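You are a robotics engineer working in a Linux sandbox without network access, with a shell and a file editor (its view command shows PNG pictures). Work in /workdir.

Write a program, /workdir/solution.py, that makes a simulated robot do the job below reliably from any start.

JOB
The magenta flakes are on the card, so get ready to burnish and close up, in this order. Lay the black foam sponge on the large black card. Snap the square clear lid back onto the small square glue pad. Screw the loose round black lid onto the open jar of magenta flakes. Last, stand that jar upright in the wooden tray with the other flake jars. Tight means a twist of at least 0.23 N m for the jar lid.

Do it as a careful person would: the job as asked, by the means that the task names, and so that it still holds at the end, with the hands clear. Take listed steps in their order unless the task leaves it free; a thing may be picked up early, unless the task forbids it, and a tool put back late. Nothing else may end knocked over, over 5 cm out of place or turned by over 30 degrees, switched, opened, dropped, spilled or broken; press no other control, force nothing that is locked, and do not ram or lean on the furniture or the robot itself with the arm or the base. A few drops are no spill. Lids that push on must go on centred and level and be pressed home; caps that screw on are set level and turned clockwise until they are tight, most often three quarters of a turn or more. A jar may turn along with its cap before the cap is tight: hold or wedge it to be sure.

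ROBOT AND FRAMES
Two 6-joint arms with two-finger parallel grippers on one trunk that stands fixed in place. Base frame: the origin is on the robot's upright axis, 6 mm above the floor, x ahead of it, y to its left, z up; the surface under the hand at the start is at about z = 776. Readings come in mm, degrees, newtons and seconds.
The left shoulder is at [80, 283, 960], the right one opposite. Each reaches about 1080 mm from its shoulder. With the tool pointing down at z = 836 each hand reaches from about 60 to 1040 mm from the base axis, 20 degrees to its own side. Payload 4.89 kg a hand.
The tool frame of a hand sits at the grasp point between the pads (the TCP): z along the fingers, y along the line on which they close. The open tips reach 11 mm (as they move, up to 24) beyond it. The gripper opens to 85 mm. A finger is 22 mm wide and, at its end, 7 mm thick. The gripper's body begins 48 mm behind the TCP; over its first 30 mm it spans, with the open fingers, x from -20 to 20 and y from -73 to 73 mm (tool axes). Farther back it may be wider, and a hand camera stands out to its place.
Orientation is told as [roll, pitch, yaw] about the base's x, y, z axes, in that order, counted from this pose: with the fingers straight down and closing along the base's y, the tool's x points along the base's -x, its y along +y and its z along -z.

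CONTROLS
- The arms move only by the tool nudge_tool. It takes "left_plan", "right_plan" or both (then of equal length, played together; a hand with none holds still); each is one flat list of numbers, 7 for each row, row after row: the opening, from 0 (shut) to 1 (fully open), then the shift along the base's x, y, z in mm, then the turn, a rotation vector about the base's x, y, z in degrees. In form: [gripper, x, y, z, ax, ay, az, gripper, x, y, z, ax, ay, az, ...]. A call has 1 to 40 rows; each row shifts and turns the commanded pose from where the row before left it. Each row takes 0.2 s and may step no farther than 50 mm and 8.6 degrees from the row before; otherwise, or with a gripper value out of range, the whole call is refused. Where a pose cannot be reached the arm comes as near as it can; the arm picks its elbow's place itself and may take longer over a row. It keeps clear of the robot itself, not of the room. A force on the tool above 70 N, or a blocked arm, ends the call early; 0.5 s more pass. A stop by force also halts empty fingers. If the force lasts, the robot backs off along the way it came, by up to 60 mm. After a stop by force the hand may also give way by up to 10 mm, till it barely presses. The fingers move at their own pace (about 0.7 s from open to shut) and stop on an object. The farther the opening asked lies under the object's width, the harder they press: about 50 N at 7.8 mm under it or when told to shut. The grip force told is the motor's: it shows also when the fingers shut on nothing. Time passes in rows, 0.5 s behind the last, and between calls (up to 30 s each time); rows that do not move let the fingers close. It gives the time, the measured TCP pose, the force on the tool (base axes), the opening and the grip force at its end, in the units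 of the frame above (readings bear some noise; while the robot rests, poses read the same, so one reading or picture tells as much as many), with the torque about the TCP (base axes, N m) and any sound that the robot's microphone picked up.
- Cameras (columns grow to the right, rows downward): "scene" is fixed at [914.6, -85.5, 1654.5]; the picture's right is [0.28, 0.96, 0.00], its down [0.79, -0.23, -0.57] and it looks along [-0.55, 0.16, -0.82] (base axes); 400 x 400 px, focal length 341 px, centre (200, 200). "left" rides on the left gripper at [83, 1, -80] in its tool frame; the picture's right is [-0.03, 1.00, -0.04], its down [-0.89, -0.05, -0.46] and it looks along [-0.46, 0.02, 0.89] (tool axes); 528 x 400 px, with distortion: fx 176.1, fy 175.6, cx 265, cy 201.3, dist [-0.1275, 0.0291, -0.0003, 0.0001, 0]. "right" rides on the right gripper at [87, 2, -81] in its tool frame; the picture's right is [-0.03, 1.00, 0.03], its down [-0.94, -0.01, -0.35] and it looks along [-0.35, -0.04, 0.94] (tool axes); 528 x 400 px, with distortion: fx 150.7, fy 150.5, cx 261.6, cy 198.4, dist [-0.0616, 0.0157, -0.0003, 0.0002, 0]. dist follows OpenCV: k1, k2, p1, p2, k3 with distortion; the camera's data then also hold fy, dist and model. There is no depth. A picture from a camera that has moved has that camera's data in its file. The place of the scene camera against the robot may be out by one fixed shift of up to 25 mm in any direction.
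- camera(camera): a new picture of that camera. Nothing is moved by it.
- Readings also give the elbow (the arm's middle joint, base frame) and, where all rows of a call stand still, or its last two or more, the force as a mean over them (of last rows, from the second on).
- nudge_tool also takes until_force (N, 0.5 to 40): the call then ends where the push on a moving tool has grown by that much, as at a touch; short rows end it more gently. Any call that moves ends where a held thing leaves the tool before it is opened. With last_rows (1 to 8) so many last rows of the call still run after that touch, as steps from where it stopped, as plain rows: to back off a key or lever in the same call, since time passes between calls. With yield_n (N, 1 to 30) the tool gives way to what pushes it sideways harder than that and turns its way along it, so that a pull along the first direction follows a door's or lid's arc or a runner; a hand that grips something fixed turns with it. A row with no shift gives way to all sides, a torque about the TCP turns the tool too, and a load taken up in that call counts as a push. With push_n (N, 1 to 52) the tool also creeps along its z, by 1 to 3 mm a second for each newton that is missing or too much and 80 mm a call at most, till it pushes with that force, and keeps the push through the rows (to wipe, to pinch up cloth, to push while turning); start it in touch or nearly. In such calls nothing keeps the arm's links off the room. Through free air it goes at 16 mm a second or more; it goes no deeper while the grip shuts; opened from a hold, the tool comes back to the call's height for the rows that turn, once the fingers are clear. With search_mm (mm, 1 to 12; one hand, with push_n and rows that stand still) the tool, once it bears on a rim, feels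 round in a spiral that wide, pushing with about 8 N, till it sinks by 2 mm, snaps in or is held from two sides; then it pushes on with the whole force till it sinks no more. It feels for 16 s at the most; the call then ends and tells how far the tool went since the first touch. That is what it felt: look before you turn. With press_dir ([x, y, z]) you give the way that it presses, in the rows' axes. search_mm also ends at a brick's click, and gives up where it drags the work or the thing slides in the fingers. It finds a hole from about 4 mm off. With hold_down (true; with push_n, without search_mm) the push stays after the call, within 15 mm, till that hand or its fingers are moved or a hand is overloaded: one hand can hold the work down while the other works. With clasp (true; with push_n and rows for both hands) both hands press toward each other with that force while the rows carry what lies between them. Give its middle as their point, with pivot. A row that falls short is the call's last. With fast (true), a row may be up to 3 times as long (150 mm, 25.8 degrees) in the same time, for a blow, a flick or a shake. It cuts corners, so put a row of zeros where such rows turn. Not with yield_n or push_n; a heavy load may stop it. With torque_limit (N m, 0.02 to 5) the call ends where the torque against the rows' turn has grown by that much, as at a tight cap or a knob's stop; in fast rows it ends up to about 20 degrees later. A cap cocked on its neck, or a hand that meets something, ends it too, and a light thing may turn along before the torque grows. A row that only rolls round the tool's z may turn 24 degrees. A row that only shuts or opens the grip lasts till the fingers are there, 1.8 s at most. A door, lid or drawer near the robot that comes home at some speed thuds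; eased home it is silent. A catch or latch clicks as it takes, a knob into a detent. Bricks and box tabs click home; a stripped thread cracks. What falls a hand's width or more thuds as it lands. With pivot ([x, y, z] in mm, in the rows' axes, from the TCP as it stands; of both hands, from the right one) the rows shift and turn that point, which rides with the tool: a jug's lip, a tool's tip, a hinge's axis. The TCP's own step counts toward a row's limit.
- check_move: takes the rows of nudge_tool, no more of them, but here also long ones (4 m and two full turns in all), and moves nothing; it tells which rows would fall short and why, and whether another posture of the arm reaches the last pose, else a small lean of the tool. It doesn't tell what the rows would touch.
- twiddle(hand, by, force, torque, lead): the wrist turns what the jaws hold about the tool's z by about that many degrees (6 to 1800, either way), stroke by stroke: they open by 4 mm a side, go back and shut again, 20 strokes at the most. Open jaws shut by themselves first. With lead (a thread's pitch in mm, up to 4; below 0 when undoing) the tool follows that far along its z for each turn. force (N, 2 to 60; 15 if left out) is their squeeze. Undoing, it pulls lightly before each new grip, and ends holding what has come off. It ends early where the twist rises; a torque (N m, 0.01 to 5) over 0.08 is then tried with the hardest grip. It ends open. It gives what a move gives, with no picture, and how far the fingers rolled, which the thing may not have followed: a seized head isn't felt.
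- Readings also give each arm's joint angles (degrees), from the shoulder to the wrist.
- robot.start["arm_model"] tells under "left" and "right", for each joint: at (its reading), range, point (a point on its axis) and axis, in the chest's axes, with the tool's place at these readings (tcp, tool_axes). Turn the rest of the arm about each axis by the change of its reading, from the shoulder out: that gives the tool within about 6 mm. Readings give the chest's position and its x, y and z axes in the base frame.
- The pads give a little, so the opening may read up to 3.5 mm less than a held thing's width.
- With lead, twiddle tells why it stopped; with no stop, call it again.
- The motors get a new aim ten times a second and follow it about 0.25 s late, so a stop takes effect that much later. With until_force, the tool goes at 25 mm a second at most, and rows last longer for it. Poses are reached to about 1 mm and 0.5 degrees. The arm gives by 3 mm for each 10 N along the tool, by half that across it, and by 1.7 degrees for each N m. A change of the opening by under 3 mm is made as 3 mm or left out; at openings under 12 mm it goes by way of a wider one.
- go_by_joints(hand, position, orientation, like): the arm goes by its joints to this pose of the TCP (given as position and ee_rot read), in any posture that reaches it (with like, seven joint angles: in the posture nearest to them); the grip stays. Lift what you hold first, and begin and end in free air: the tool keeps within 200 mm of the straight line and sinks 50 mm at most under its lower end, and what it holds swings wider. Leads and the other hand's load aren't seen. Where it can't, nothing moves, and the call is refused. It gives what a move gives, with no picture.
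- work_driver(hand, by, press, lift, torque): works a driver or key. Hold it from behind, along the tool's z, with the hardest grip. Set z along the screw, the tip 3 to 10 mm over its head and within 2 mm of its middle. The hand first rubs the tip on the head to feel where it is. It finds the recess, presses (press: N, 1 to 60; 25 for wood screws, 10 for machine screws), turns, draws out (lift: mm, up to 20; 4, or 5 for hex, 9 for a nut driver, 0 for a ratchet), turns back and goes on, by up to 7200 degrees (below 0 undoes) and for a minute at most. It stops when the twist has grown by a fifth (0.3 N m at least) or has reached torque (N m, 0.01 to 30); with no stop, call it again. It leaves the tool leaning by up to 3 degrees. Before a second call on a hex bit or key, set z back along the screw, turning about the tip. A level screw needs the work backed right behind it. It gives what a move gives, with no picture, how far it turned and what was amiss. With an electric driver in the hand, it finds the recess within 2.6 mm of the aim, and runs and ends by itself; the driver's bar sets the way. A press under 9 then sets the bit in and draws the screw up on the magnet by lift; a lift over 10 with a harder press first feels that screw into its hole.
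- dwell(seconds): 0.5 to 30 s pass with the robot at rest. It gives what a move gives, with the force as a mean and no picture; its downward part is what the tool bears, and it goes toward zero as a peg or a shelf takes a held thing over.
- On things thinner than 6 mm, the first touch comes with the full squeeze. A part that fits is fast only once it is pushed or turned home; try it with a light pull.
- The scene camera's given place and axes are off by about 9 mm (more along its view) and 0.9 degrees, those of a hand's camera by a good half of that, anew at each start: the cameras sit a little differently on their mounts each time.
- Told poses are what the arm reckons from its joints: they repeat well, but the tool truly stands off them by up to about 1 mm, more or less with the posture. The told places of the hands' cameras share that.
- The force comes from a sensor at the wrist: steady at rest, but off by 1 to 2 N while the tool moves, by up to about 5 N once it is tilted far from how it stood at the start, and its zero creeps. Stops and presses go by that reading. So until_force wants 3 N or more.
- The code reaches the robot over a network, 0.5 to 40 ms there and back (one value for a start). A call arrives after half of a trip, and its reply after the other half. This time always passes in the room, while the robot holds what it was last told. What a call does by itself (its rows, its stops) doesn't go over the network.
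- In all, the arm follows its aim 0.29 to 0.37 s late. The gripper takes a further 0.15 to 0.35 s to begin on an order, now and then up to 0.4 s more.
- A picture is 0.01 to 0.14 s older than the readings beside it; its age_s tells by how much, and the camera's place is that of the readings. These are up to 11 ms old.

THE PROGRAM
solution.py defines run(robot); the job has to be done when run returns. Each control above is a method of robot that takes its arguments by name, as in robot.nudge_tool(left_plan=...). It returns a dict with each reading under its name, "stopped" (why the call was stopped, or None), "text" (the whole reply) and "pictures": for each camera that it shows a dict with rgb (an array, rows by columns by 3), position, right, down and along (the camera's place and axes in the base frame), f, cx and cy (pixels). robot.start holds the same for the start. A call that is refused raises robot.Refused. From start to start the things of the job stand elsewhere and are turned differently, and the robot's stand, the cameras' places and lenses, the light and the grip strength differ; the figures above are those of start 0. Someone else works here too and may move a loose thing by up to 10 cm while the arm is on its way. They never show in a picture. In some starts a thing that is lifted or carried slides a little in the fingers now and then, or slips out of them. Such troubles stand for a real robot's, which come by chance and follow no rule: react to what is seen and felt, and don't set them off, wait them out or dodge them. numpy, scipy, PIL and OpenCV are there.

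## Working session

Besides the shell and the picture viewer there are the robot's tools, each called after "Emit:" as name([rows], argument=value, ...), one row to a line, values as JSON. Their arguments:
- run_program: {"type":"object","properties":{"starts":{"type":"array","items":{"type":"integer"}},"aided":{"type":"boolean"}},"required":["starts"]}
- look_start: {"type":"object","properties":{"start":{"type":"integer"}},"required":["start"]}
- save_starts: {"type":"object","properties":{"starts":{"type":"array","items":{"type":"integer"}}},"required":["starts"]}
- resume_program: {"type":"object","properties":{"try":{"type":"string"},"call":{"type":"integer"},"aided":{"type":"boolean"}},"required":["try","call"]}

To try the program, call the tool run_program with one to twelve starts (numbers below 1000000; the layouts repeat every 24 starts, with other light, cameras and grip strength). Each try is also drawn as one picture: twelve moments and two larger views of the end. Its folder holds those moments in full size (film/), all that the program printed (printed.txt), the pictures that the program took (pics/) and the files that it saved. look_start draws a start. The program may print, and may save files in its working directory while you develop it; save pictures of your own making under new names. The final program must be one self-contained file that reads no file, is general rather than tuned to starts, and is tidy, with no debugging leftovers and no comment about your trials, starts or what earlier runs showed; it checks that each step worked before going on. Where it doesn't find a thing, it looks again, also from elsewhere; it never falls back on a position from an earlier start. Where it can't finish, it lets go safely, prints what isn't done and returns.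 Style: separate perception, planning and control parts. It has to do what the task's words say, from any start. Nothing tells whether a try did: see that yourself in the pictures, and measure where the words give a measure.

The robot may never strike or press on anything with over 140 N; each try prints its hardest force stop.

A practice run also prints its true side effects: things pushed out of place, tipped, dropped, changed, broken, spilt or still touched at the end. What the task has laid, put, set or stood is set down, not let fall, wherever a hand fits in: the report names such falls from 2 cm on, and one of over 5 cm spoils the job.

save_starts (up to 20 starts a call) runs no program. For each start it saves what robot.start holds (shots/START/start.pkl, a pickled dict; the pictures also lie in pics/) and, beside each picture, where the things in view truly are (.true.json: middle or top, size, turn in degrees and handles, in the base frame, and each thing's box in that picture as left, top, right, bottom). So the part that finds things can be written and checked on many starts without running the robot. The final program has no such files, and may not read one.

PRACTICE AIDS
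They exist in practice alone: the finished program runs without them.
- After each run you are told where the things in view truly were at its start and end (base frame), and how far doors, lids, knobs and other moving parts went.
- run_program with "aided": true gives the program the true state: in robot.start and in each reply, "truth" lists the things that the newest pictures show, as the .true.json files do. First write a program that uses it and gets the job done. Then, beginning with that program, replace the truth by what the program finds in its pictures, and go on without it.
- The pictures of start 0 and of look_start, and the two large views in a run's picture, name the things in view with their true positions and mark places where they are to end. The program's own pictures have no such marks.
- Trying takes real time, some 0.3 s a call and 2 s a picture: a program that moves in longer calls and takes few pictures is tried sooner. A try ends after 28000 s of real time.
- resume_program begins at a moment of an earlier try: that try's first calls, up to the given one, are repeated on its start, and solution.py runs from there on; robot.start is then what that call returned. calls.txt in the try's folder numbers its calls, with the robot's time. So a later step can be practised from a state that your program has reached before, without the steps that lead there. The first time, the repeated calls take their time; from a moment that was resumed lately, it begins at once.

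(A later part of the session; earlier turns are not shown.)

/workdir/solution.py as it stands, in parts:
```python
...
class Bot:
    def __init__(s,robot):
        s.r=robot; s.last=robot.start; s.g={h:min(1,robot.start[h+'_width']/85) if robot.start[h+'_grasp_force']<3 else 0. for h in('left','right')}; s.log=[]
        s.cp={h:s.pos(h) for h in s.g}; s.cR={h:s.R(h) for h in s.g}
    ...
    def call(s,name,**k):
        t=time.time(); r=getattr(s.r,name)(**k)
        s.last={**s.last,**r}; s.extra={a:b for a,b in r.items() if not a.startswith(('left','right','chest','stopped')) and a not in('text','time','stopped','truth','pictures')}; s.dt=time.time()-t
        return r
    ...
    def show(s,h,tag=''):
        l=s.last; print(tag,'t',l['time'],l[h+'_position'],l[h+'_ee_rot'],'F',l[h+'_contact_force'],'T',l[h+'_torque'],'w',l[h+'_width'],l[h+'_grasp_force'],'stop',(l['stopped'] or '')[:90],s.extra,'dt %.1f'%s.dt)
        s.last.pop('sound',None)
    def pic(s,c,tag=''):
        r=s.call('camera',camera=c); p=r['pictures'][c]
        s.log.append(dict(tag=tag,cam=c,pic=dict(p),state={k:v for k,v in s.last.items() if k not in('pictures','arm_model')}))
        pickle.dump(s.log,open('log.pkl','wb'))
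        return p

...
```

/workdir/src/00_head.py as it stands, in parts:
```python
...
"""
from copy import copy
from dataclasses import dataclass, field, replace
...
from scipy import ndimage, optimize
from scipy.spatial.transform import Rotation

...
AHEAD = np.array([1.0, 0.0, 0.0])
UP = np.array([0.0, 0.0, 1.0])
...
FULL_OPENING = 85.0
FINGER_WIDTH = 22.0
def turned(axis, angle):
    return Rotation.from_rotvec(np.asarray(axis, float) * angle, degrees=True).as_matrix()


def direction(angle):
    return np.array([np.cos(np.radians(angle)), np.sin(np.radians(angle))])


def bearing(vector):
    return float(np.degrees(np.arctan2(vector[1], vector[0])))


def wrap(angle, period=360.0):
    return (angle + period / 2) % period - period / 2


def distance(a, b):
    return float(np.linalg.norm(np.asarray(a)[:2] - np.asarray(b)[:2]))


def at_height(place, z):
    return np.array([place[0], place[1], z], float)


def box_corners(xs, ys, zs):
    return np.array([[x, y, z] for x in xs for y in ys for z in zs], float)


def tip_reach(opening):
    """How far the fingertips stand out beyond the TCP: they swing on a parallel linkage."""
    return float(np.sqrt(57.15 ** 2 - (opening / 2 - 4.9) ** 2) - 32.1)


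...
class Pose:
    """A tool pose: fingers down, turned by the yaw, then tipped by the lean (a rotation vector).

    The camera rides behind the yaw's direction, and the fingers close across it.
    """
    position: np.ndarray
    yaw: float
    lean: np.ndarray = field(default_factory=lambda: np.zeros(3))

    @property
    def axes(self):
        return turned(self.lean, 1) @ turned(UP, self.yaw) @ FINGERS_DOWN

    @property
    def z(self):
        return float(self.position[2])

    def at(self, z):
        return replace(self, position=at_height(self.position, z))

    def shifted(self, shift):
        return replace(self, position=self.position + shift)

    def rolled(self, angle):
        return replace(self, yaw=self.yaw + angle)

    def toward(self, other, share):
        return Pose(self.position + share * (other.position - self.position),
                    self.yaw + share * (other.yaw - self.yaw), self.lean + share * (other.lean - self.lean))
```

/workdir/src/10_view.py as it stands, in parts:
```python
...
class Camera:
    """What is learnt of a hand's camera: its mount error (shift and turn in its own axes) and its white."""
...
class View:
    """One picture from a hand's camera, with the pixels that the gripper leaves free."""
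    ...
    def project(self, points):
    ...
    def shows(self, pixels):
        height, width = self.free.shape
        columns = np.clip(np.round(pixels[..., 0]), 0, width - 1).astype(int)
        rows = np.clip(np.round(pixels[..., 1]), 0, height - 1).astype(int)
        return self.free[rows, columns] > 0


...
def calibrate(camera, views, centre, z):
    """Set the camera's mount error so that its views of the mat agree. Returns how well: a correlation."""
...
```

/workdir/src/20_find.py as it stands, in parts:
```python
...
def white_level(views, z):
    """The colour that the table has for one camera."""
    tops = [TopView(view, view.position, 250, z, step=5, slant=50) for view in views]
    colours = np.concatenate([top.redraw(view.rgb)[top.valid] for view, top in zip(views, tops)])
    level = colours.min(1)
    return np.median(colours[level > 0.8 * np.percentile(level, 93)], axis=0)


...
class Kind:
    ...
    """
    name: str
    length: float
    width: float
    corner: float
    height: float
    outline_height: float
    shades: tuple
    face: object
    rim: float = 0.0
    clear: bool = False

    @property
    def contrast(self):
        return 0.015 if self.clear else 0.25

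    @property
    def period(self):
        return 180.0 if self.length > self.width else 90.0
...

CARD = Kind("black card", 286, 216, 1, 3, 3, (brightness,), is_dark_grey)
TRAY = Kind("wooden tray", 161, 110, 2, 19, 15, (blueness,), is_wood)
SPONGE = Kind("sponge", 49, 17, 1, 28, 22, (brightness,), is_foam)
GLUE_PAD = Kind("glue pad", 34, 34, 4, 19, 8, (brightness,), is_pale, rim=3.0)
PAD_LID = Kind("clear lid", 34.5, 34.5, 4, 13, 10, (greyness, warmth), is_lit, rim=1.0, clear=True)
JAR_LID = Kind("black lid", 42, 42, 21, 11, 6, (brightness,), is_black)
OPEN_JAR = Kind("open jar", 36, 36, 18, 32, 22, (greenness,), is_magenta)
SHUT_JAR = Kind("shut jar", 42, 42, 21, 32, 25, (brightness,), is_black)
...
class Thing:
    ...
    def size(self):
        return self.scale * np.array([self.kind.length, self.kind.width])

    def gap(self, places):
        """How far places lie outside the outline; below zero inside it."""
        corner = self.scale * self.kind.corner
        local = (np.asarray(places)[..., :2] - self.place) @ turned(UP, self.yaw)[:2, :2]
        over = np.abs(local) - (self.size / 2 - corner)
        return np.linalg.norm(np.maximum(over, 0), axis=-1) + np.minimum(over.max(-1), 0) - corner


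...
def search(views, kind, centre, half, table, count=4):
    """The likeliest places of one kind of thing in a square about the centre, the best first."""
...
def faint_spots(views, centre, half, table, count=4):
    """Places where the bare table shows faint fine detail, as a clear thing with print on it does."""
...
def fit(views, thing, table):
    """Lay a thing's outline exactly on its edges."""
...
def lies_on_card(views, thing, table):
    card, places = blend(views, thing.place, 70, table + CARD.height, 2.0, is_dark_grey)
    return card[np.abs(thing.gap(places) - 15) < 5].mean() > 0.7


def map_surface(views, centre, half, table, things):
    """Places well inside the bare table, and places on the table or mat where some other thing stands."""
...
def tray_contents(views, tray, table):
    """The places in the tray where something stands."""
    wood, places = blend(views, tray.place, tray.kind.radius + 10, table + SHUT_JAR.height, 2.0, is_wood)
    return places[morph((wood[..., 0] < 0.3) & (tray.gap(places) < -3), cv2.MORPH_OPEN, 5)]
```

```bash
cd /workdir; cat > src/30_plan.py <<'EOF'


# ======================================================================================
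# Planning
# ======================================================================================

NOMINAL_TABLE = 776.0
BENCH_CENTRE, BENCH_HALF = (640.0, 0.0), 530.0
HIGH = 200.0
REACH = 885.0
WRIST = 242.0
CARRY_HEIGHT = 39.0
CLUTTER_HEIGHT = 48.0
TWIST_LEAN = 30.0


@dataclass
class Bench:
    """What is known of the table: its height, the things of the job, bare places and other things' places."""
    table: float = NOMINAL_TABLE
    things: dict = field(default_factory=dict)
    bare: np.ndarray = field(default_factory=lambda: np.empty((0, 2)))
    clutter: np.ndarray = field(default_factory=lambda: np.empty((0, 2)))

    def others(self, *kinds):
        return [thing for kind, thing in self.things.items() if kind not in (CARD, *kinds)]

    def room(self, places, *ignored):
        """How far each place is from anything that stands on the table."""
        return np.min([nearest(places, self.clutter)] + [thing.gap(places) for thing in self.others(*ignored)], 0)

    def free_place(self, wish, *ignored):
        """A place on the bare table near the wish, with room for a hand round it."""
        if len(self.bare) == 0:
            return np.asarray(wish, float)[:2]
        cramped = np.maximum(55 - self.room(self.bare, *ignored), 0)
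        return self.bare[np.argmin(np.linalg.norm(self.bare - np.asarray(wish)[:2], axis=1) + 20 * cramped)]

    def carry_level(self, start, end):
        """How high a carried thing's foot has to be on a straight way: no higher than it needs."""
        way = np.linspace(start[:2], end[:2], 60)
        return self.table + (CLUTTER_HEIGHT + 6 if nearest(way, self.clutter).min() < 35 else CARRY_HEIGHT)


def nearest(places, points):
    return KDTree(points).query(places)[0] if len(points) else np.full(len(places), 1e3)


@dataclass(frozen=True)
class Reach:
    """Where one arm's shoulder stands, and what follows from that for the poses of its hand."""
    shoulder: np.ndarray

    @property
    def side(self):
        return float(np.sign(self.shoulder[1]))

    def heading(self, place):
        """The yaw at which the wrist is in the middle of its range."""
        return bearing(np.asarray(place)[:2] - self.shoulder)

    def yaws(self, place, yaw, period):
        """The yaws within the wrist's range that grip alike."""
        heading = self.heading(place)
        offsets = wrap(yaw - heading + np.arange(0, 360, period))
        return [heading + offset for offset in sorted(offsets, key=abs) if abs(offset) < 140]

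    def pulled_in(self, pose):
        excess = max(distance(pose.position, self.shoulder) - REACH, 0)
        return pose.shifted(-excess * at_height(direction(self.heading(pose.position)), 0))

    def leaned_out(self, pose):
        """Tip the fingers outward as far as the reach demands, about their closing line where that helps."""
        heading = self.heading(pose.position)
        way = heading + np.clip(pose.yaw - heading, -50, 50)
        for angle in range(0, 46):
            leaned = replace(pose, lean=angle * at_height(direction(way - 90), 0))
            if distance(leaned.position - WRIST * leaned.axes[:, 2], self.shoulder) <= REACH:
                break
        return leaned

    def rest_pose(self):
        return Pose(np.array([430, 480 * self.side, NOMINAL_TABLE + HIGH]), 0.0)

    def survey_poses(self):
        places = [(340, 390), (340, 130), (510, 130), (680, 130), (860, 130), (850, 330), (680, 390), (510, 390)]
        return [Pose(np.array([x, y * self.side, NOMINAL_TABLE + HIGH]), 0.0) for x, y in places]

    def calibration_place(self, card):
        """Just inside the card's near corner on this arm's side, where the mat's grid and the edges show."""
        yaw = wrap(card.yaw - 90, 180)
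        inset = card.size / 2 - 35
        return card.place - inset[1] * direction(yaw) + self.side * inset[0] * direction(yaw + 90)

    def calibration_poses(self, place, z):
        stations = [((0, 0, 80), -100), ((50, 0, 80), 0), ((20, -50 * self.side, 130), 0), ((0, 0, 80), 100)]
        return [Pose(at_height(place, z) + shift, yaw - 20 * self.side) for shift, yaw in stations]


def look_down_pose(sample_view, thing, table, yaw, z):
    """The pose from which the camera looks straight down on a thing, or as nearly as its lens allows."""
    pose = sample_view.pose
    eye = turned(UP, -pose.yaw) @ (sample_view.position - pose.position)
    depth = z + eye[2] - table - thing.kind.height
    behind = np.arange(-depth / 2, depth, 2.0)
    line = sample_view.position - depth * UP - np.outer(behind, at_height(direction(pose.yaw), 0))
    seen_behind = behind[sample_view.shows(sample_view.project(line))].max()
    ahead = max(thing.kind.radius + 14 - seen_behind, 0)
    return Pose(at_height(thing.place, z) - turned(UP, yaw) @ [eye[0] + ahead, eye[1], 0], yaw)


def finger_places(place, yaw, opening):
    span = opening / 2 + np.array([0, 5, 10])
    corners = box_corners(np.linspace(-0.5, 0.5, 4) * FINGER_WIDTH, [*span, *-span], [0])
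    return place + (corners @ turned(UP, yaw).T)[:, :2]


def roomiest_first(yaws, place, opening, room):
    """Order the yaws by the room that they leave round the fingers; enough room is as good as more."""
    return sorted(yaws, key=lambda yaw: -min(room(finger_places(place, yaw, opening)).min(), 12))


def tray_place(tray, contents):
    """The place in the tray that is farthest from its walls and from what stands in it."""
    offsets = np.arange(-tray.kind.radius, tray.kind.radius, 1.5)
    places = tray.place + np.stack(np.meshgrid(offsets, offsets), -1).reshape(-1, 2)
    room = np.minimum(-tray.gap(places) - 4, nearest(places, contents))
    return places[room.argmax()], room.max()


def twist_poses(place, table):
    """Poses for the hand on the lid and for the hand on the jar; the jar leans away to let that one in."""
    waist = at_height(place, table + 50)
    on_lid = Pose(waist, -40.0, -TWIST_LEAN * AHEAD)
    on_jar = Pose(waist, -90.0, (90 - TWIST_LEAN) * AHEAD)
    return on_lid.shifted(-39 * on_lid.axes[:, 2]), on_jar.shifted(-13 * on_jar.axes[:, 2])
EOF
sed -i 's/^from scipy.spatial.transform import Rotation/from scipy.spatial import KDTree\nfrom scipy.spatial.transform import Rotation/' src/00_head.py
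cat > src/40_control.py <<'EOF'


# ======================================================================================
# Control
# ======================================================================================

MOST_ROWS = 40
QUICK, STEADY, GENTLE = 45.0, 20.0, 2.0


class Trouble(Exception):
    """A step went otherwise than planned; it may be tried again."""


@dataclass(frozen=True)
class Load:
    """What a hand holds, how far its foot is under the TCP, and how the grip read on it."""
    kind: Kind
    drop: float
    width: float
    squeeze: float


class Arm:
    """One arm with its hand and camera. All moves start from the measured pose."""

    def __init__(self, robot, name):
        self.robot, self.name = robot, name
        self.reading = robot.start
        shoulder = np.array(robot.start["arm_model"][name]["point"][0]) @ np.array(robot.start["chest axes"])
        self.reach = Reach((shoulder + robot.start["chest position"])[:2])
        self.camera = Camera()
        self.asked_opening = FULL_OPENING
        self.load = None
        self.last_view = None
        self.heard = ""

    def _read(self, key):
        return np.asarray(self.reading[f"{self.name}_{key}"], float)

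    @property
    def pose(self):
        position = self._read("position")
        turn = Rotation.from_euler("xyz", self._read("ee_rot"), degrees=True).as_matrix()
        swing = np.cross(UP, turn[:, 2])
        sine = np.linalg.norm(swing) + 1e-12
        lean = swing / sine * np.degrees(np.arctan2(sine, turn[2, 2]))
        heading = self.reach.heading(position)
        return Pose(position, heading + wrap(bearing(turned(lean, -1) @ turn[:, 0]) - heading), lean)

    @property
    def opening(self):
        return float(self._read("width"))

    @property
    def squeeze(self):
        return float(self._read("grasp_force"))

    @property
    def twist(self):
        """The torque that resists a clockwise turn about the fingers' direction."""
        return float(-self._read("torque") @ self.pose.axes[:, 2])

    @property
    def foot_z(self):
        return self.pose.z - self.load.drop

    def holds(self):
        load = self.load
        return load is not None and self.opening > load.width - 2.5 and self.squeeze > 0.3 * load.squeeze

    def look(self):
        picture = self.robot.camera(camera=self.name)["pictures"][self.name]
        self.last_view = View(picture, self.camera, self.pose, self.opening)
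        return self.last_view

    def _rows(self, goal, pace, turn_pace):
        start = self.pose
        turn = np.hypot(goal.yaw - start.yaw, 0) + np.linalg.norm(goal.lean - start.lean)
        count = int(max(np.linalg.norm(goal.position - start.position) / pace, turn / turn_pace)) + 1
        poses = [start.toward(goal, share) for share in np.linspace(0, 1, count + 1)]
        return [[*(after.position - before.position),
                 *Rotation.from_matrix(after.axes @ before.axes.T).as_rotvec(degrees=True)]
                for before, after in zip(poses, poses[1:])]

    def _plan(self, rows):
        grip = self.asked_opening / FULL_OPENING
        return {f"{self.name}_plan": [float(number) for row in rows for number in (grip, *row)]}

    def _play(self, rows, **options):
        """Play rows and let the hand settle. Returns why it stopped early, if it did."""
        rows = rows + [np.zeros(6)] * 2
        for first in range(0, len(rows), MOST_ROWS):
            self.reading = self.robot.nudge_tool(**self._plan(rows[first:first + MOST_ROWS]), **options)
            self.heard += str(self.reading.get("heard", ""))
            if self.load and not self.holds():
                raise Trouble(f"the {self.load.kind.name} has slipped out of the fingers")
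            if self.reading["stopped"]:
                break
        return self.reading["stopped"]

    def can_reach(self, goal):
        rows = self._rows(goal, 100, 20)
        return "every row is in reach" in self.robot.check_move(**self._plan(rows))["text"]

    def go(self, goal, pace=QUICK, turn_pace=8.0, **options):
        return self._play(self._rows(goal, pace, turn_pace), **options)

    def move(self, goal, pace=QUICK, within=2.0):
        """Move through free air and make sure of arriving."""
        for tries_left in (2, 1, 0):
            miss = np.linalg.norm(goal.position - self.pose.position) + 40 * np.abs(goal.axes - self.pose.axes).max()
            if miss < (within if tries_left else 4):
                return
            if not tries_left or self.go(goal, pace):
                raise Trouble(f"the {self.name} hand did not get to its place")

    def feel(self, shift, force=4.0, pace=GENTLE):
        """Move slowly until something resists with this force. Returns whether something did."""
        return bool(self.go(self.pose.shifted(shift), pace, until_force=force))

    def open_to(self, opening):
        self.asked_opening = float(np.clip(opening, 0, FULL_OPENING))
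        self._play([])

    def take(self, kind, foot_z):
        self.load = Load(kind, self.pose.z - foot_z, self.opening, self.squeeze)

    def let_go(self, gap=10.0):
        self.load = None
        self.open_to(self.opening + gap)

    def regrip(self, yaw):
        """Open round what is held, turn the wrist back and grip it again."""
        load, asked = self.load, self.asked_opening
        self.let_go()
        self.move(replace(self.pose, yaw=yaw), within=0.8)
        self.load = load
        self.open_to(asked)
EOF
cat > src/50_job.py <<'EOF'


# ======================================================================================
# The job
# ======================================================================================

TRIES = 5
CLEAR_HEIGHT = 75.0
LOOK_HEIGHTS = {SPONGE: 120.0, TRAY: 160.0}
SNAP_HEIGHT = 7.0
THREAD_HEIGHT = 20.7
SHUT_LID_HEIGHT = 18.0
TRAY_FLOOR = 4.0
TIGHT = 0.42


class Job:
    """The left hand does the sponge and the jar; the right hand does the glue pad and steadies the jar."""

    def __init__(self, robot):
        self.left, self.right = self.arms = Arm(robot, "left"), Arm(robot, "right")
        self.bench = Bench()
        self.views = []
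        self.tray_contents = None

    def run(self):
        steps = [("look over the bench", self.get_bearings),
                 ("lay the sponge on the card", self.lay_sponge),
                 ("snap the clear lid onto the glue pad", self.snap_pad_lid),
                 ("screw the black lid onto the jar", self.screw_jar_lid),
                 ("stand the jar in the tray", self.stand_jar_in_tray)]
        while steps and self.attempt(*steps[0]):
            steps.pop(0)
        self.make_safe()
        for arm in self.arms:
            with suppress(Trouble, arm.robot.Refused):
                self.rest(arm)
        print("Not done: " + "; ".join(title for title, _ in steps) if steps else "The job is done.")

    def attempt(self, title, step):
        for _ in range(TRIES):
            try:
                step()
                print(f"Done: {title}.")
                return True
            except (Trouble, self.left.robot.Refused) as trouble:
                print(f"Trouble while trying to {title}: {trouble}.")
                self.make_safe()
        return False

    # ---- Moving about -----------------------------------------------------------------

    def travel(self, arm, goal, within=2.0):
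        """Go up, across and down with an empty hand, the other hand being out of the way."""
        for other in self.arms:
            if other is not arm:
                self.rest(other)
        self.hop(arm, goal, within)

    def hop(self, arm, goal, within=2.0):
        far = distance(arm.pose.position, goal.position) > 250
        level = max(goal.z, self.bench.table + (140 if far else CLEAR_HEIGHT))
        if arm.pose.z < level:
            arm.move(arm.pose.at(level))
        arm.move(goal.at(level))
        arm.move(goal, within=within)

    def rest(self, arm):
        self.hop(arm, arm.reach.rest_pose())

    def carry(self, arm, goal):
        """Carry what is held, low over the bench, to above the goal."""
        level = self.bench.carry_level(arm.pose.position, goal.position) + arm.load.drop
        arm.move(arm.pose.at(level), STEADY)
        arm.move(goal.at(level), STEADY, within=0.5)

    def lower_load(self, arm):
        """Lower what is held until it touches. Returns how far its foot then is over the table."""
        if not arm.feel((self.bench.table - 8 - arm.foot_z) * UP):
            raise Trouble(f"the {arm.load.kind.name} found nothing to stand on")
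        return arm.foot_z - self.bench.table

    def release(self, arm, gap=10.0):
        """Note where the held thing now is, open the fingers and draw them straight up."""
        if arm.load:
            kind, pose = arm.load.kind, arm.pose
            self.bench.things[kind] = Thing(kind, (pose.position + 25 * pose.axes[:, 2])[:2], pose.yaw)
        arm.let_go(gap)
        arm.move(arm.pose.at(max(arm.pose.z, self.bench.table + CLEAR_HEIGHT)), STEADY)

    def make_safe(self):
        """Free both hands: what one still holds is set down on the bare table."""
        for arm in (self.right, self.left):
            with suppress(Trouble, arm.robot.Refused):
                if not arm.load and np.linalg.norm(arm.pose.lean) > 50:
                    self.withdraw_from_jar()
                if arm.holds():
                    self.put_aside(arm)
            with suppress(Trouble, arm.robot.Refused):
                self.release(arm)

    def put_aside(self, arm):
        place = self.bench.free_place(arm.pose.position, arm.load.kind)
        if arm.load.kind is SPONGE:
            self.put_sponge_down(self.bench.things[CARD].place)
        else:
            self.carry(arm, Pose(at_height(place, 0), arm.reach.heading(place)))
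            self.lower_load(arm)

    # ---- Looking ----------------------------------------------------------------------

    def views_from(self, arm, poses):
        views = []
        for pose in poses:
            self.travel(arm, pose)
            views.append(arm.look())
        return views

    def survey(self):
        """Look over the whole bench from above, and find the card on it."""
        self.views = []
        for arm in self.arms:
            arm.open_to(FULL_OPENING)
            views = self.views_from(arm, arm.reach.survey_poses())
            arm.camera.white = white_level(views, self.bench.table)
            self.views += views
        self.note_from_survey(CARD)

    def note_from_survey(self, kind):
        found = self.candidates(self.views, kind, BENCH_CENTRE, BENCH_HALF)
        if found:
            self.bench.things[kind] = found[0]

    def candidates(self, views, kind, centre, half):
        """Places that are worth a closer look, leaving out those that other things take up."""
        if kind.clear:
            found = faint_spots(views, centre, half, self.bench.table)
        else:
            found = search(views, kind, centre, half, self.bench.table)
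        others = self.bench.others(kind, TRAY if kind is SHUT_JAR else kind)
        return [thing for thing in found
                if thing.score > 0.45 and all(other.gap(thing.place) > 0 for other in others)]

    def get_bearings(self):
        """Feel the table's height, calibrate the hands' cameras on the mat and map the bench."""
        bench = self.bench
        self.survey()
        if CARD not in bench.things:
            raise Trouble("the black card is not in sight")
        heights = [self.calibrate_camera(arm) for arm in reversed(self.arms)]
        bench.table = float(np.mean(heights)) - CARD.height
        for kind in (CARD, TRAY, JAR_LID, OPEN_JAR, GLUE_PAD, PAD_LID, SPONGE):
            self.note_from_survey(kind)
        bench.bare, bench.clutter = map_surface(self.views, BENCH_CENTRE, BENCH_HALF, bench.table,
                                                bench.things.values())

    def calibrate_camera(self, arm):
        place = arm.reach.calibration_place(self.bench.things[CARD])
        arm.open_to(20)
        self.travel(arm, Pose(at_height(place, NOMINAL_TABLE + CLEAR_HEIGHT), arm.reach.heading(place)))
        if not arm.feel(-CLEAR_HEIGHT * UP):
            raise Trouble("the fingers did not meet the card")
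        height = arm.pose.z - tip_reach(arm.opening)
        arm.move(arm.pose.shifted(50 * UP))
        arm.open_to(FULL_OPENING)
        arm.camera.mount = np.zeros(6)
        views = self.views_from(arm, arm.reach.calibration_poses(place, height))
        if calibrate(arm.camera, views, place, height) < 0.35:
            raise Trouble(f"the {arm.name} camera's views of the mat do not agree")
        return height

    def views_down_on(self, arm, thing, turns, height):
        heading = arm.reach.heading(thing.place)
        poses = [look_down_pose(arm.last_view, thing, self.bench.table, heading + turn, self.bench.table + height)
                 for turn in turns]
        if abs(poses[0].yaw - arm.pose.yaw) > abs(poses[-1].yaw - arm.pose.yaw):
            poses.reverse()
        return self.views_from(arm, [arm.reach.pulled_in(pose) for pose in poses])

    def guesses(self, arm, kind):
        """Where a thing may be: where it last was, then near there, then anywhere on the bench."""
        last = self.bench.things.pop(kind, None)
        if last:
            yield last
            views = self.views_down_on(arm, last, (-120, 0, 120), 160)
            yield from self.candidates(views, kind, last.place, 170)[:2]
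        self.survey()
        yield from self.candidates(self.views, kind, BENCH_CENTRE, BENCH_HALF)

    def locate(self, arm, kind):
        """Measure a thing from straight above at two opposite yaws, so that the camera's errors cancel."""
        arm.open_to(FULL_OPENING)
        for guess in self.guesses(arm, kind):
            for _ in range(3):
                views = self.views_down_on(arm, guess, (-90, 90), LOOK_HEIGHTS.get(kind, CLEAR_HEIGHT))
                found = search(views, kind, guess.place, 35, self.bench.table, count=1)
                if not found or found[0].score < 0.6 * kind.sure:
                    break
                centred, guess = distance(found[0].place, guess.place) < 13, found[0]
                if centred and guess.score < kind.sure:
                    break
                if centred:
                    self.bench.things[kind] = fit(views, guess, self.bench.table)
                    return self.bench.things[kind], views
        raise Trouble(f"the {kind.name} is not to be found")

    def confirm(self, arm, thing, place, yaw):
        """With a load in the hand, look once more whether its destination is still in place."""
        spot = Thing(SHUT_JAR, place)
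        self.carry(arm, arm.reach.pulled_in(look_down_pose(
            arm.last_view, spot, self.bench.table, yaw, self.bench.table + CARRY_HEIGHT + arm.load.drop)))
        found = search([arm.look()], thing.kind, thing.place, 30, self.bench.table, count=1)
        if not found or found[0].score < 0.3 or distance(found[0].place, thing.place) > 0.08 * thing.kind.radius + 2:
            raise Trouble(f"the {thing.kind.name} has been moved")

    # ---- Gripping ---------------------------------------------------------------------

    def grip_yaw(self, arm, thing, opening):
        yaws = arm.reach.yaws(thing.place, thing.yaw, 15 if thing.kind.round else thing.kind.period)
        for yaw in roomiest_first(yaws, thing.place, opening, lambda places: self.bench.room(places, thing.kind)):
            if arm.can_reach(Pose(at_height(thing.place, self.bench.table + 20), yaw)):
                return yaw
        raise Trouble(f"the {thing.kind.name} is out of reach")

    def pick(self, arm, thing, tip_height, squeeze_by):
        """Feel for the surface beside a thing, then grip it with the fingertips so far above that."""
        kind, width = thing.kind, thing.size[1]
        yaw = self.grip_yaw(arm, thing, width + 14)
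        arm.open_to(width + 14)
        reach = tip_reach(arm.opening)
        self.travel(arm, Pose(at_height(thing.place, self.bench.table + CARRY_HEIGHT + reach), yaw), within=0.5)
        arm.feel(-(CARRY_HEIGHT + 8) * UP)
        surface = arm.pose.z - reach
        if abs(surface - self.bench.table - 1.5) > 5:
            raise Trouble(f"the fingers did not come down beside the {kind.name}")
        arm.move(Pose(at_height(thing.place, surface + tip_height + tip_reach(width)), yaw), within=0.5)
        arm.open_to(width - squeeze_by)
        if abs(arm.opening - width) > 1.6:
            raise Trouble(f"the fingers do not lie flat on the {kind.name}")
        arm.take(kind, surface)

    # ---- The sponge -------------------------------------------------------------------

    def lay_sponge(self):
        arm, table = self.left, self.bench.table
        sponge, views = self.locate(arm, SPONGE)
        if lies_on_card(views, sponge, table):
            return
        self.pick_sponge(sponge)
        self.put_sponge_down(self.bench.things[CARD].place)
        self.release(arm, gap=25)
        sponge, views = self.locate(arm, SPONGE)
        if not lies_on_card(views, sponge, table):
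            self.survey()
            raise Trouble("the sponge is not on the card")

    def pick_sponge(self, sponge):
        """Go down round the sponge as far as its pocket allows, and pinch it lightly."""
        arm, table = self.left, self.bench.table
        yaw = arm.reach.yaws(sponge.place, sponge.yaw, SPONGE.period)[0]
        arm.open_to(34)
        tips = arm.reach.leaned_out(Pose(at_height(sponge.place, table + 45), yaw))
        self.travel(arm, tips.shifted(-20 * tips.axes[:, 2]))
        arm.feel(-30 * UP)
        if arm.pose.z - tip_reach(arm.opening) > table + SPONGE.height - 4:
            raise Trouble("the fingers did not come down beside the sponge")
        arm.move(arm.pose.shifted(1.5 * UP), within=0.5)
        arm.open_to(9)
        if arm.squeeze < 0.7:
            raise Trouble("the fingers missed the sponge")
        arm.take(SPONGE, table + 4)

    def put_sponge_down(self, place):
        arm = self.left
        self.carry(arm, replace(arm.pose, position=at_height(place, 0)))
        arm.feel((self.bench.table + CARD.height + 1 - arm.foot_z) * UP, force=3.0, pace=4.0)

    # ---- The glue pad -----------------------------------------------------------------

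    def snap_pad_lid(self):
        arm = self.right
        pad, _ = self.locate(arm, GLUE_PAD)
        lid, _ = self.locate(arm, PAD_LID)
        self.pick(arm, lid, tip_height=3.0, squeeze_by=5.0)
        yaw = self.grip_yaw(arm, pad, arm.opening + 10)
        self.confirm(arm, pad, pad.place, yaw)
        self.carry(arm, Pose(at_height(pad.place, 0), yaw))
        if self.lower_load(arm) > SNAP_HEIGHT + 5:
            raise Trouble("the lid did not slip over the pad")
        arm.heard = ""
        arm.feel(-18 * UP, force=32.0, pace=1.0)
        if "snap" not in arm.heard:
            arm.open_to(0)
            arm.feel(-10 * UP, force=18.0, pace=1.0)
        self.ease_off(arm)
        if "snap" not in arm.heard:
            raise Trouble("the lid did not snap on")
        self.release(arm)
        del self.bench.things[PAD_LID]

    def ease_off(self, arm):
        """Take the push away without lifting."""
        for _ in range(4):
            push = arm._read("contact_force")[2]
            if push < 4:
                return
            arm.go(arm.pose.shifted((push - 1) / 3 * UP), GENTLE)

    # ---- The jar ----------------------------------------------------------------------

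    def screw_jar_lid(self):
        if self.tray_contents is None:
            self.look_into_tray()
        if SHUT_JAR in self.bench.things:
            self.pick_shut_jar()
        else:
            self.start_thread()
        self.tighten()

    def pick_shut_jar(self):
        jar, _ = self.locate(self.left, SHUT_JAR)
        self.pick(self.left, jar, tip_height=SHUT_LID_HEIGHT + 2, squeeze_by=FULL_OPENING)

    def start_thread(self):
        """Set the lid on the standing jar and run it down; the push keeps the jar from turning along."""
        arm, things = self.left, self.bench.things
        jar, _ = self.locate(arm, OPEN_JAR)
        lid, _ = self.locate(arm, JAR_LID)
        self.pick(arm, lid, tip_height=2.0, squeeze_by=FULL_OPENING)
        wound_back = arm.reach.heading(jar.place) + 110
        self.confirm(arm, jar, jar.place, wound_back)
        self.carry(arm, Pose(at_height(jar.place, 0), wound_back))
        if abs(self.lower_load(arm) - THREAD_HEIGHT - 1) > 3.5:
            raise Trouble("the lid did not settle on the jar's neck")
        del things[OPEN_JAR], things[JAR_LID]
        things[SHUT_JAR] = Thing(SHUT_JAR, jar.place)
        arm.take(SHUT_JAR, self.bench.table)
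        self.run_down(220)
        arm.regrip(wound_back)
        self.run_down(150)
        arm.take(SHUT_JAR, self.bench.table)

    def run_down(self, angle):
        arm = self.left
        arm.go(arm.pose, push_n=25)
        arm.go(arm.pose.rolled(-angle), turn_pace=20, push_n=25, torque_limit=0.25)
        self.ease_off(arm)

    def tighten(self):
        """Hold the jar with the other hand and turn the lid until the twist is well over what is asked."""
        arm, holder = self.left, self.right
        place = self.bench.free_place((480, 0), SHUT_JAR)
        on_lid, on_jar = twist_poses(place, self.bench.table)
        self.carry(arm, Pose(at_height(place, 0), on_lid.yaw))
        upright = arm.pose
        arm.move(on_lid, STEADY, within=0.8)
        holder.open_to(62)
        holder.move(on_jar.shifted(60 * UP - 130 * on_jar.axes[:, 2]))
        holder.move(on_jar.shifted(-55 * on_jar.axes[:, 2]), within=0.8)
        if holder.feel(55 * on_jar.axes[:, 2], force=6.0, pace=5.0):
            raise Trouble("the other hand ran against the jar")
        slack = arm.twist
        holder.open_to(0)
        if not 0.8 < holder.opening / arm.opening < 0.96:
            raise Trouble("the other hand did not get hold of the jar under its lid")
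        self.turn_tight(on_lid.yaw, slack)
        print(f"The jar's lid is turned to {arm.twist - slack:.2f} N m.")
        self.withdraw_from_jar()
        arm.move(replace(upright, yaw=arm.pose.yaw), STEADY)

    def turn_tight(self, wound_back, slack):
        arm = self.left
        for _ in range(40):
            twist, left_over = arm.twist - slack, arm.pose.yaw - (wound_back - 100)
            if twist > TIGHT:
                return
            if left_over < 2:
                arm.regrip(wound_back)
            elif twist < 0.15:
                arm.go(arm.pose.rolled(-left_over), turn_pace=3, torque_limit=0.16)
            else:
                arm.go(arm.pose.rolled(-2))
        raise Trouble("the lid does not get tight")

    def withdraw_from_jar(self):
        holder = self.right
        holder.open_to(62)
        holder.move(holder.pose.shifted(-60 * holder.pose.axes[:, 2]), STEADY)
        holder.move(holder.pose.shifted(60 * UP - 70 * holder.pose.axes[:, 2]))
        holder.move(holder.reach.rest_pose())

    def look_into_tray(self):
        tray, views = self.locate(self.left, TRAY)
        self.tray_contents = tray_contents(views, tray, self.bench.table)
        return tray, views

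    def jar_is_in_tray(self):
        tray, views = self.look_into_tray()
        found = search(views, SHUT_JAR, tray.place, TRAY.radius, self.bench.table, count=1)
        return bool(found) and found[0].score > 0.7 and tray.gap(found[0].place) < -18

    def stand_jar_in_tray(self):
        arm = self.left
        if not arm.load:
            if self.jar_is_in_tray():
                return
            self.pick_shut_jar()
        tray = self.bench.things[TRAY]
        place, room = tray_place(tray, self.tray_contents)
        if room < SHUT_JAR.radius:
            raise Trouble("there is no room in the tray")
        yaws = arm.reach.yaws(place, tray.yaw, 15)
        yaw = roomiest_first(yaws, place, arm.opening + 10, lambda places: nearest(places, self.tray_contents))[0]
        self.confirm(arm, tray, place, yaw)
        self.carry(arm, Pose(at_height(place, 0), yaw))
        if self.lower_load(arm) > TRAY_FLOOR + 7:
            raise Trouble("the jar met something on its way into the tray")
        self.release(arm)
        if not self.jar_is_in_tray():
            raise Trouble("the jar is not seen in the tray")


def run(robot):
    Job(robot).run()
EOF
sed -i 's/^from copy import copy/from contextlib import suppress\nfrom copy import copy/' src/00_head.py
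python - <<'EOF'
p='/workdir/src/20_find.py'; s=open(p).read()
s=s.replace("    face: object\n","    face: object\n    sure: float\n")
for n,v in(("is_dark_grey)","0.6"),("is_wood)","0.6"),("is_foam)","0.72"),("is_pale, rim=3.0)",None),("is_lit, rim",None),("is_black)","0.8"),("is_magenta)","0.8")):
    if v: s=s.replace("), "+n,"), "+n[:-1]+", sure="+v+")")
s=s.replace("is_pale, rim=3.0)","is_pale, sure=0.65, rim=3.0)").replace("is_lit, rim","is_lit, sure=0.4, rim")
open(p,'w').write(s)
EOF
grep -n "= Kind" src/20_find.py
cat > dev/hook.py <<'EOF'


# ---------------- DEV HOOK ----------------
import pickle, traceback, time as _time
np.set_printoptions(precision=1, suppress=True, linewidth=200)
_LOG=[]; _JOB=[None]; _TRUE={}
_NAMES={'black card':'large black card','wooden tray':'wooden jar tray','sponge':'burnishing sponge','glue pad':'mini stamp pad','clear lid':'pad lid','black lid':'jar lid','open jar':'magenta flake jar','shut jar':'magenta flake jar'}
def _t(): return max(a.reading['time'] for a in _JOB[0].arms)
def _truth(name,near):
    a=max(_JOB[0].arms,key=lambda a:a.reading['time'])
    T=[t for t in a.reading.get('truth',[]) if t['name']==_NAMES[name]]
    if not T: return ''
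    t=min(T,key=lambda t:distance(t.get('centre',t.get('top')),near))
    return 'TRUE %s y%s t%s %s'%(t.get('centre',t.get('top')),t.get('yaw'),t.get('tilt'),t.get('foot_top_z',''))
def _f(x):
    if isinstance(x,Thing): return '<%s %s y%.1f s%.3f q%.2f>'%(x.kind.name,x.place,x.yaw,x.scale,x.score)
    if isinstance(x,(Kind,Arm)): return x.name
    if isinstance(x,View): return 'v'
    if isinstance(x,Pose): return 'P(%s %.1f %s)'%(x.position,x.yaw,x.lean[:2])
    if isinstance(x,(list,tuple)): return '['+','.join(_f(i) for i in x)+']' if not(x and isinstance(x[0],View)) else 'V%d'%len(x)
    if isinstance(x,float): return '%.2f'%x
    if isinstance(x,Job): return ''
    return str(x)[:110]
def _wrap(owner,name,extra=None):
    f=getattr(owner,name) if owner else globals()[name]
    def g(*a,**k):
        r=f(*a,**k); print('%6.1f'%_t(),name,' '.join(_f(i) for i in a),k or '','->',_f(r),extra(r,*a) if extra else ''); return r
    if owner: setattr(owner,name,g)
    else: globals()[name]=g
_look=Arm.look
def _look2(self):
    v=_look(self); w=copy(v); w.rgb=v.rgb.astype(np.uint8)
    _LOG.append(dict(arm=self.name,t=_t(),view={k:(x if k not in('camera','pose') else dict(x.__dict__)) for k,x in w.__dict__.items()},truth=self.reading.get('truth'),by=[f.name for f in traceback.extract_stack()[-6:-1]])); return v
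Arm.look=_look2
def _st(r,a,*_): return '| %s F%s tw%.2f w%.1f sq%.1f %s'%(_f(a.pose),a._read('contact_force'),a.twist,a.opening,a.squeeze,a.reading.get('heard',''))
_play=Arm._play
def _play2(self,rows,**o):
    try: r=_play(self,rows,**o)
    except Trouble: print('%6.1f'%_t(),'LOST',self.reading['text']); raise
    if o or r or (self.load and not rows) or self.reading.get('heard'): print('%6.1f'%_t(),'  play',self.name,len(rows),o,(r or '')[:200 if not o else 18],_st(r,self),_truth(self.load.kind.name,self.pose.position) if self.load else '')
    return r
Arm._play=_play2
_move=Arm.move
def _move2(self,goal,*a,**k):
    try: return _move(self,goal,*a,**k)
    except Trouble: print('MOVE FAIL',self.name,_f(goal),_st(0,self),self.reading[self.name+'_joint angles'],self.reading['text'][:300]); raise
Arm.move=_move2
_wrap(Job,'locate',lambda r,*a:_truth(r[0].kind.name,r[0].place))
_wrap(Arm,'take',lambda r,a,*_:_st(r,a)+' '+_truth(a.load.kind.name,a.pose.position))
for _n in('lower_load','calibrate_camera','jar_is_in_tray'): _wrap(Job,_n)
for _n in('search','faint_spots','lies_on_card'): _wrap(None,_n)
_wrap(None,'calibrate')
def run(robot):
    job=_JOB[0]=Job(robot); t0=_time.time()
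    try: job.run()
    finally:
        b=job.bench
        print('table %.1f'%b.table,'pictures',len(_LOG),'real %.0f'%(_time.time()-t0))
        pickle.dump(dict(log=_LOG,table=b.table,bare=b.bare,clutter=b.clutter,cams={a.name:a.camera.__dict__ for a in job.arms}),open('log.pkl','wb'))
EOF
cat > dev/build.sh <<'EOF'
#!/bin/bash
cd /workdir; cat src/*.py > solution.py
for f in "$@"; do cat dev/$f.py >> solution.py; done
python -c "import solution" && wc -l solution.py
EOF
chmod +x dev/build.sh; dev/build.sh hook
```

```text
106:CARD = Kind("black card", 286, 216, 1, 3, 3, (brightness,), is_dark_grey, sure=0.6)
107:TRAY = Kind("wooden tray", 161, 110, 2, 19, 15, (blueness,), is_wood, sure=0.6)
108:SPONGE = Kind("sponge", 49, 17, 1, 28, 22, (brightness,), is_foam, sure=0.72)
109:GLUE_PAD = Kind("glue pad", 34, 34, 4, 19, 8, (brightness,), is_pale, sure=0.65, rim=3.0)
110:PAD_LID = Kind("clear lid", 34.5, 34.5, 4, 13, 10, (greyness, warmth), is_lit, sure=0.4, rim=1.0, clear=True)
111:JAR_LID = Kind("black lid", 42, 42, 21, 11, 6, (brightness,), is_black, sure=0.8)
112:OPEN_JAR = Kind("open jar", 36, 36, 18, 32, 22, (greenness,), is_magenta, sure=0.8)
113:SHUT_JAR = Kind("shut jar", 42, 42, 21, 32, 25, (brightness,), is_black, sure=0.8)
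1274 solution.py
```

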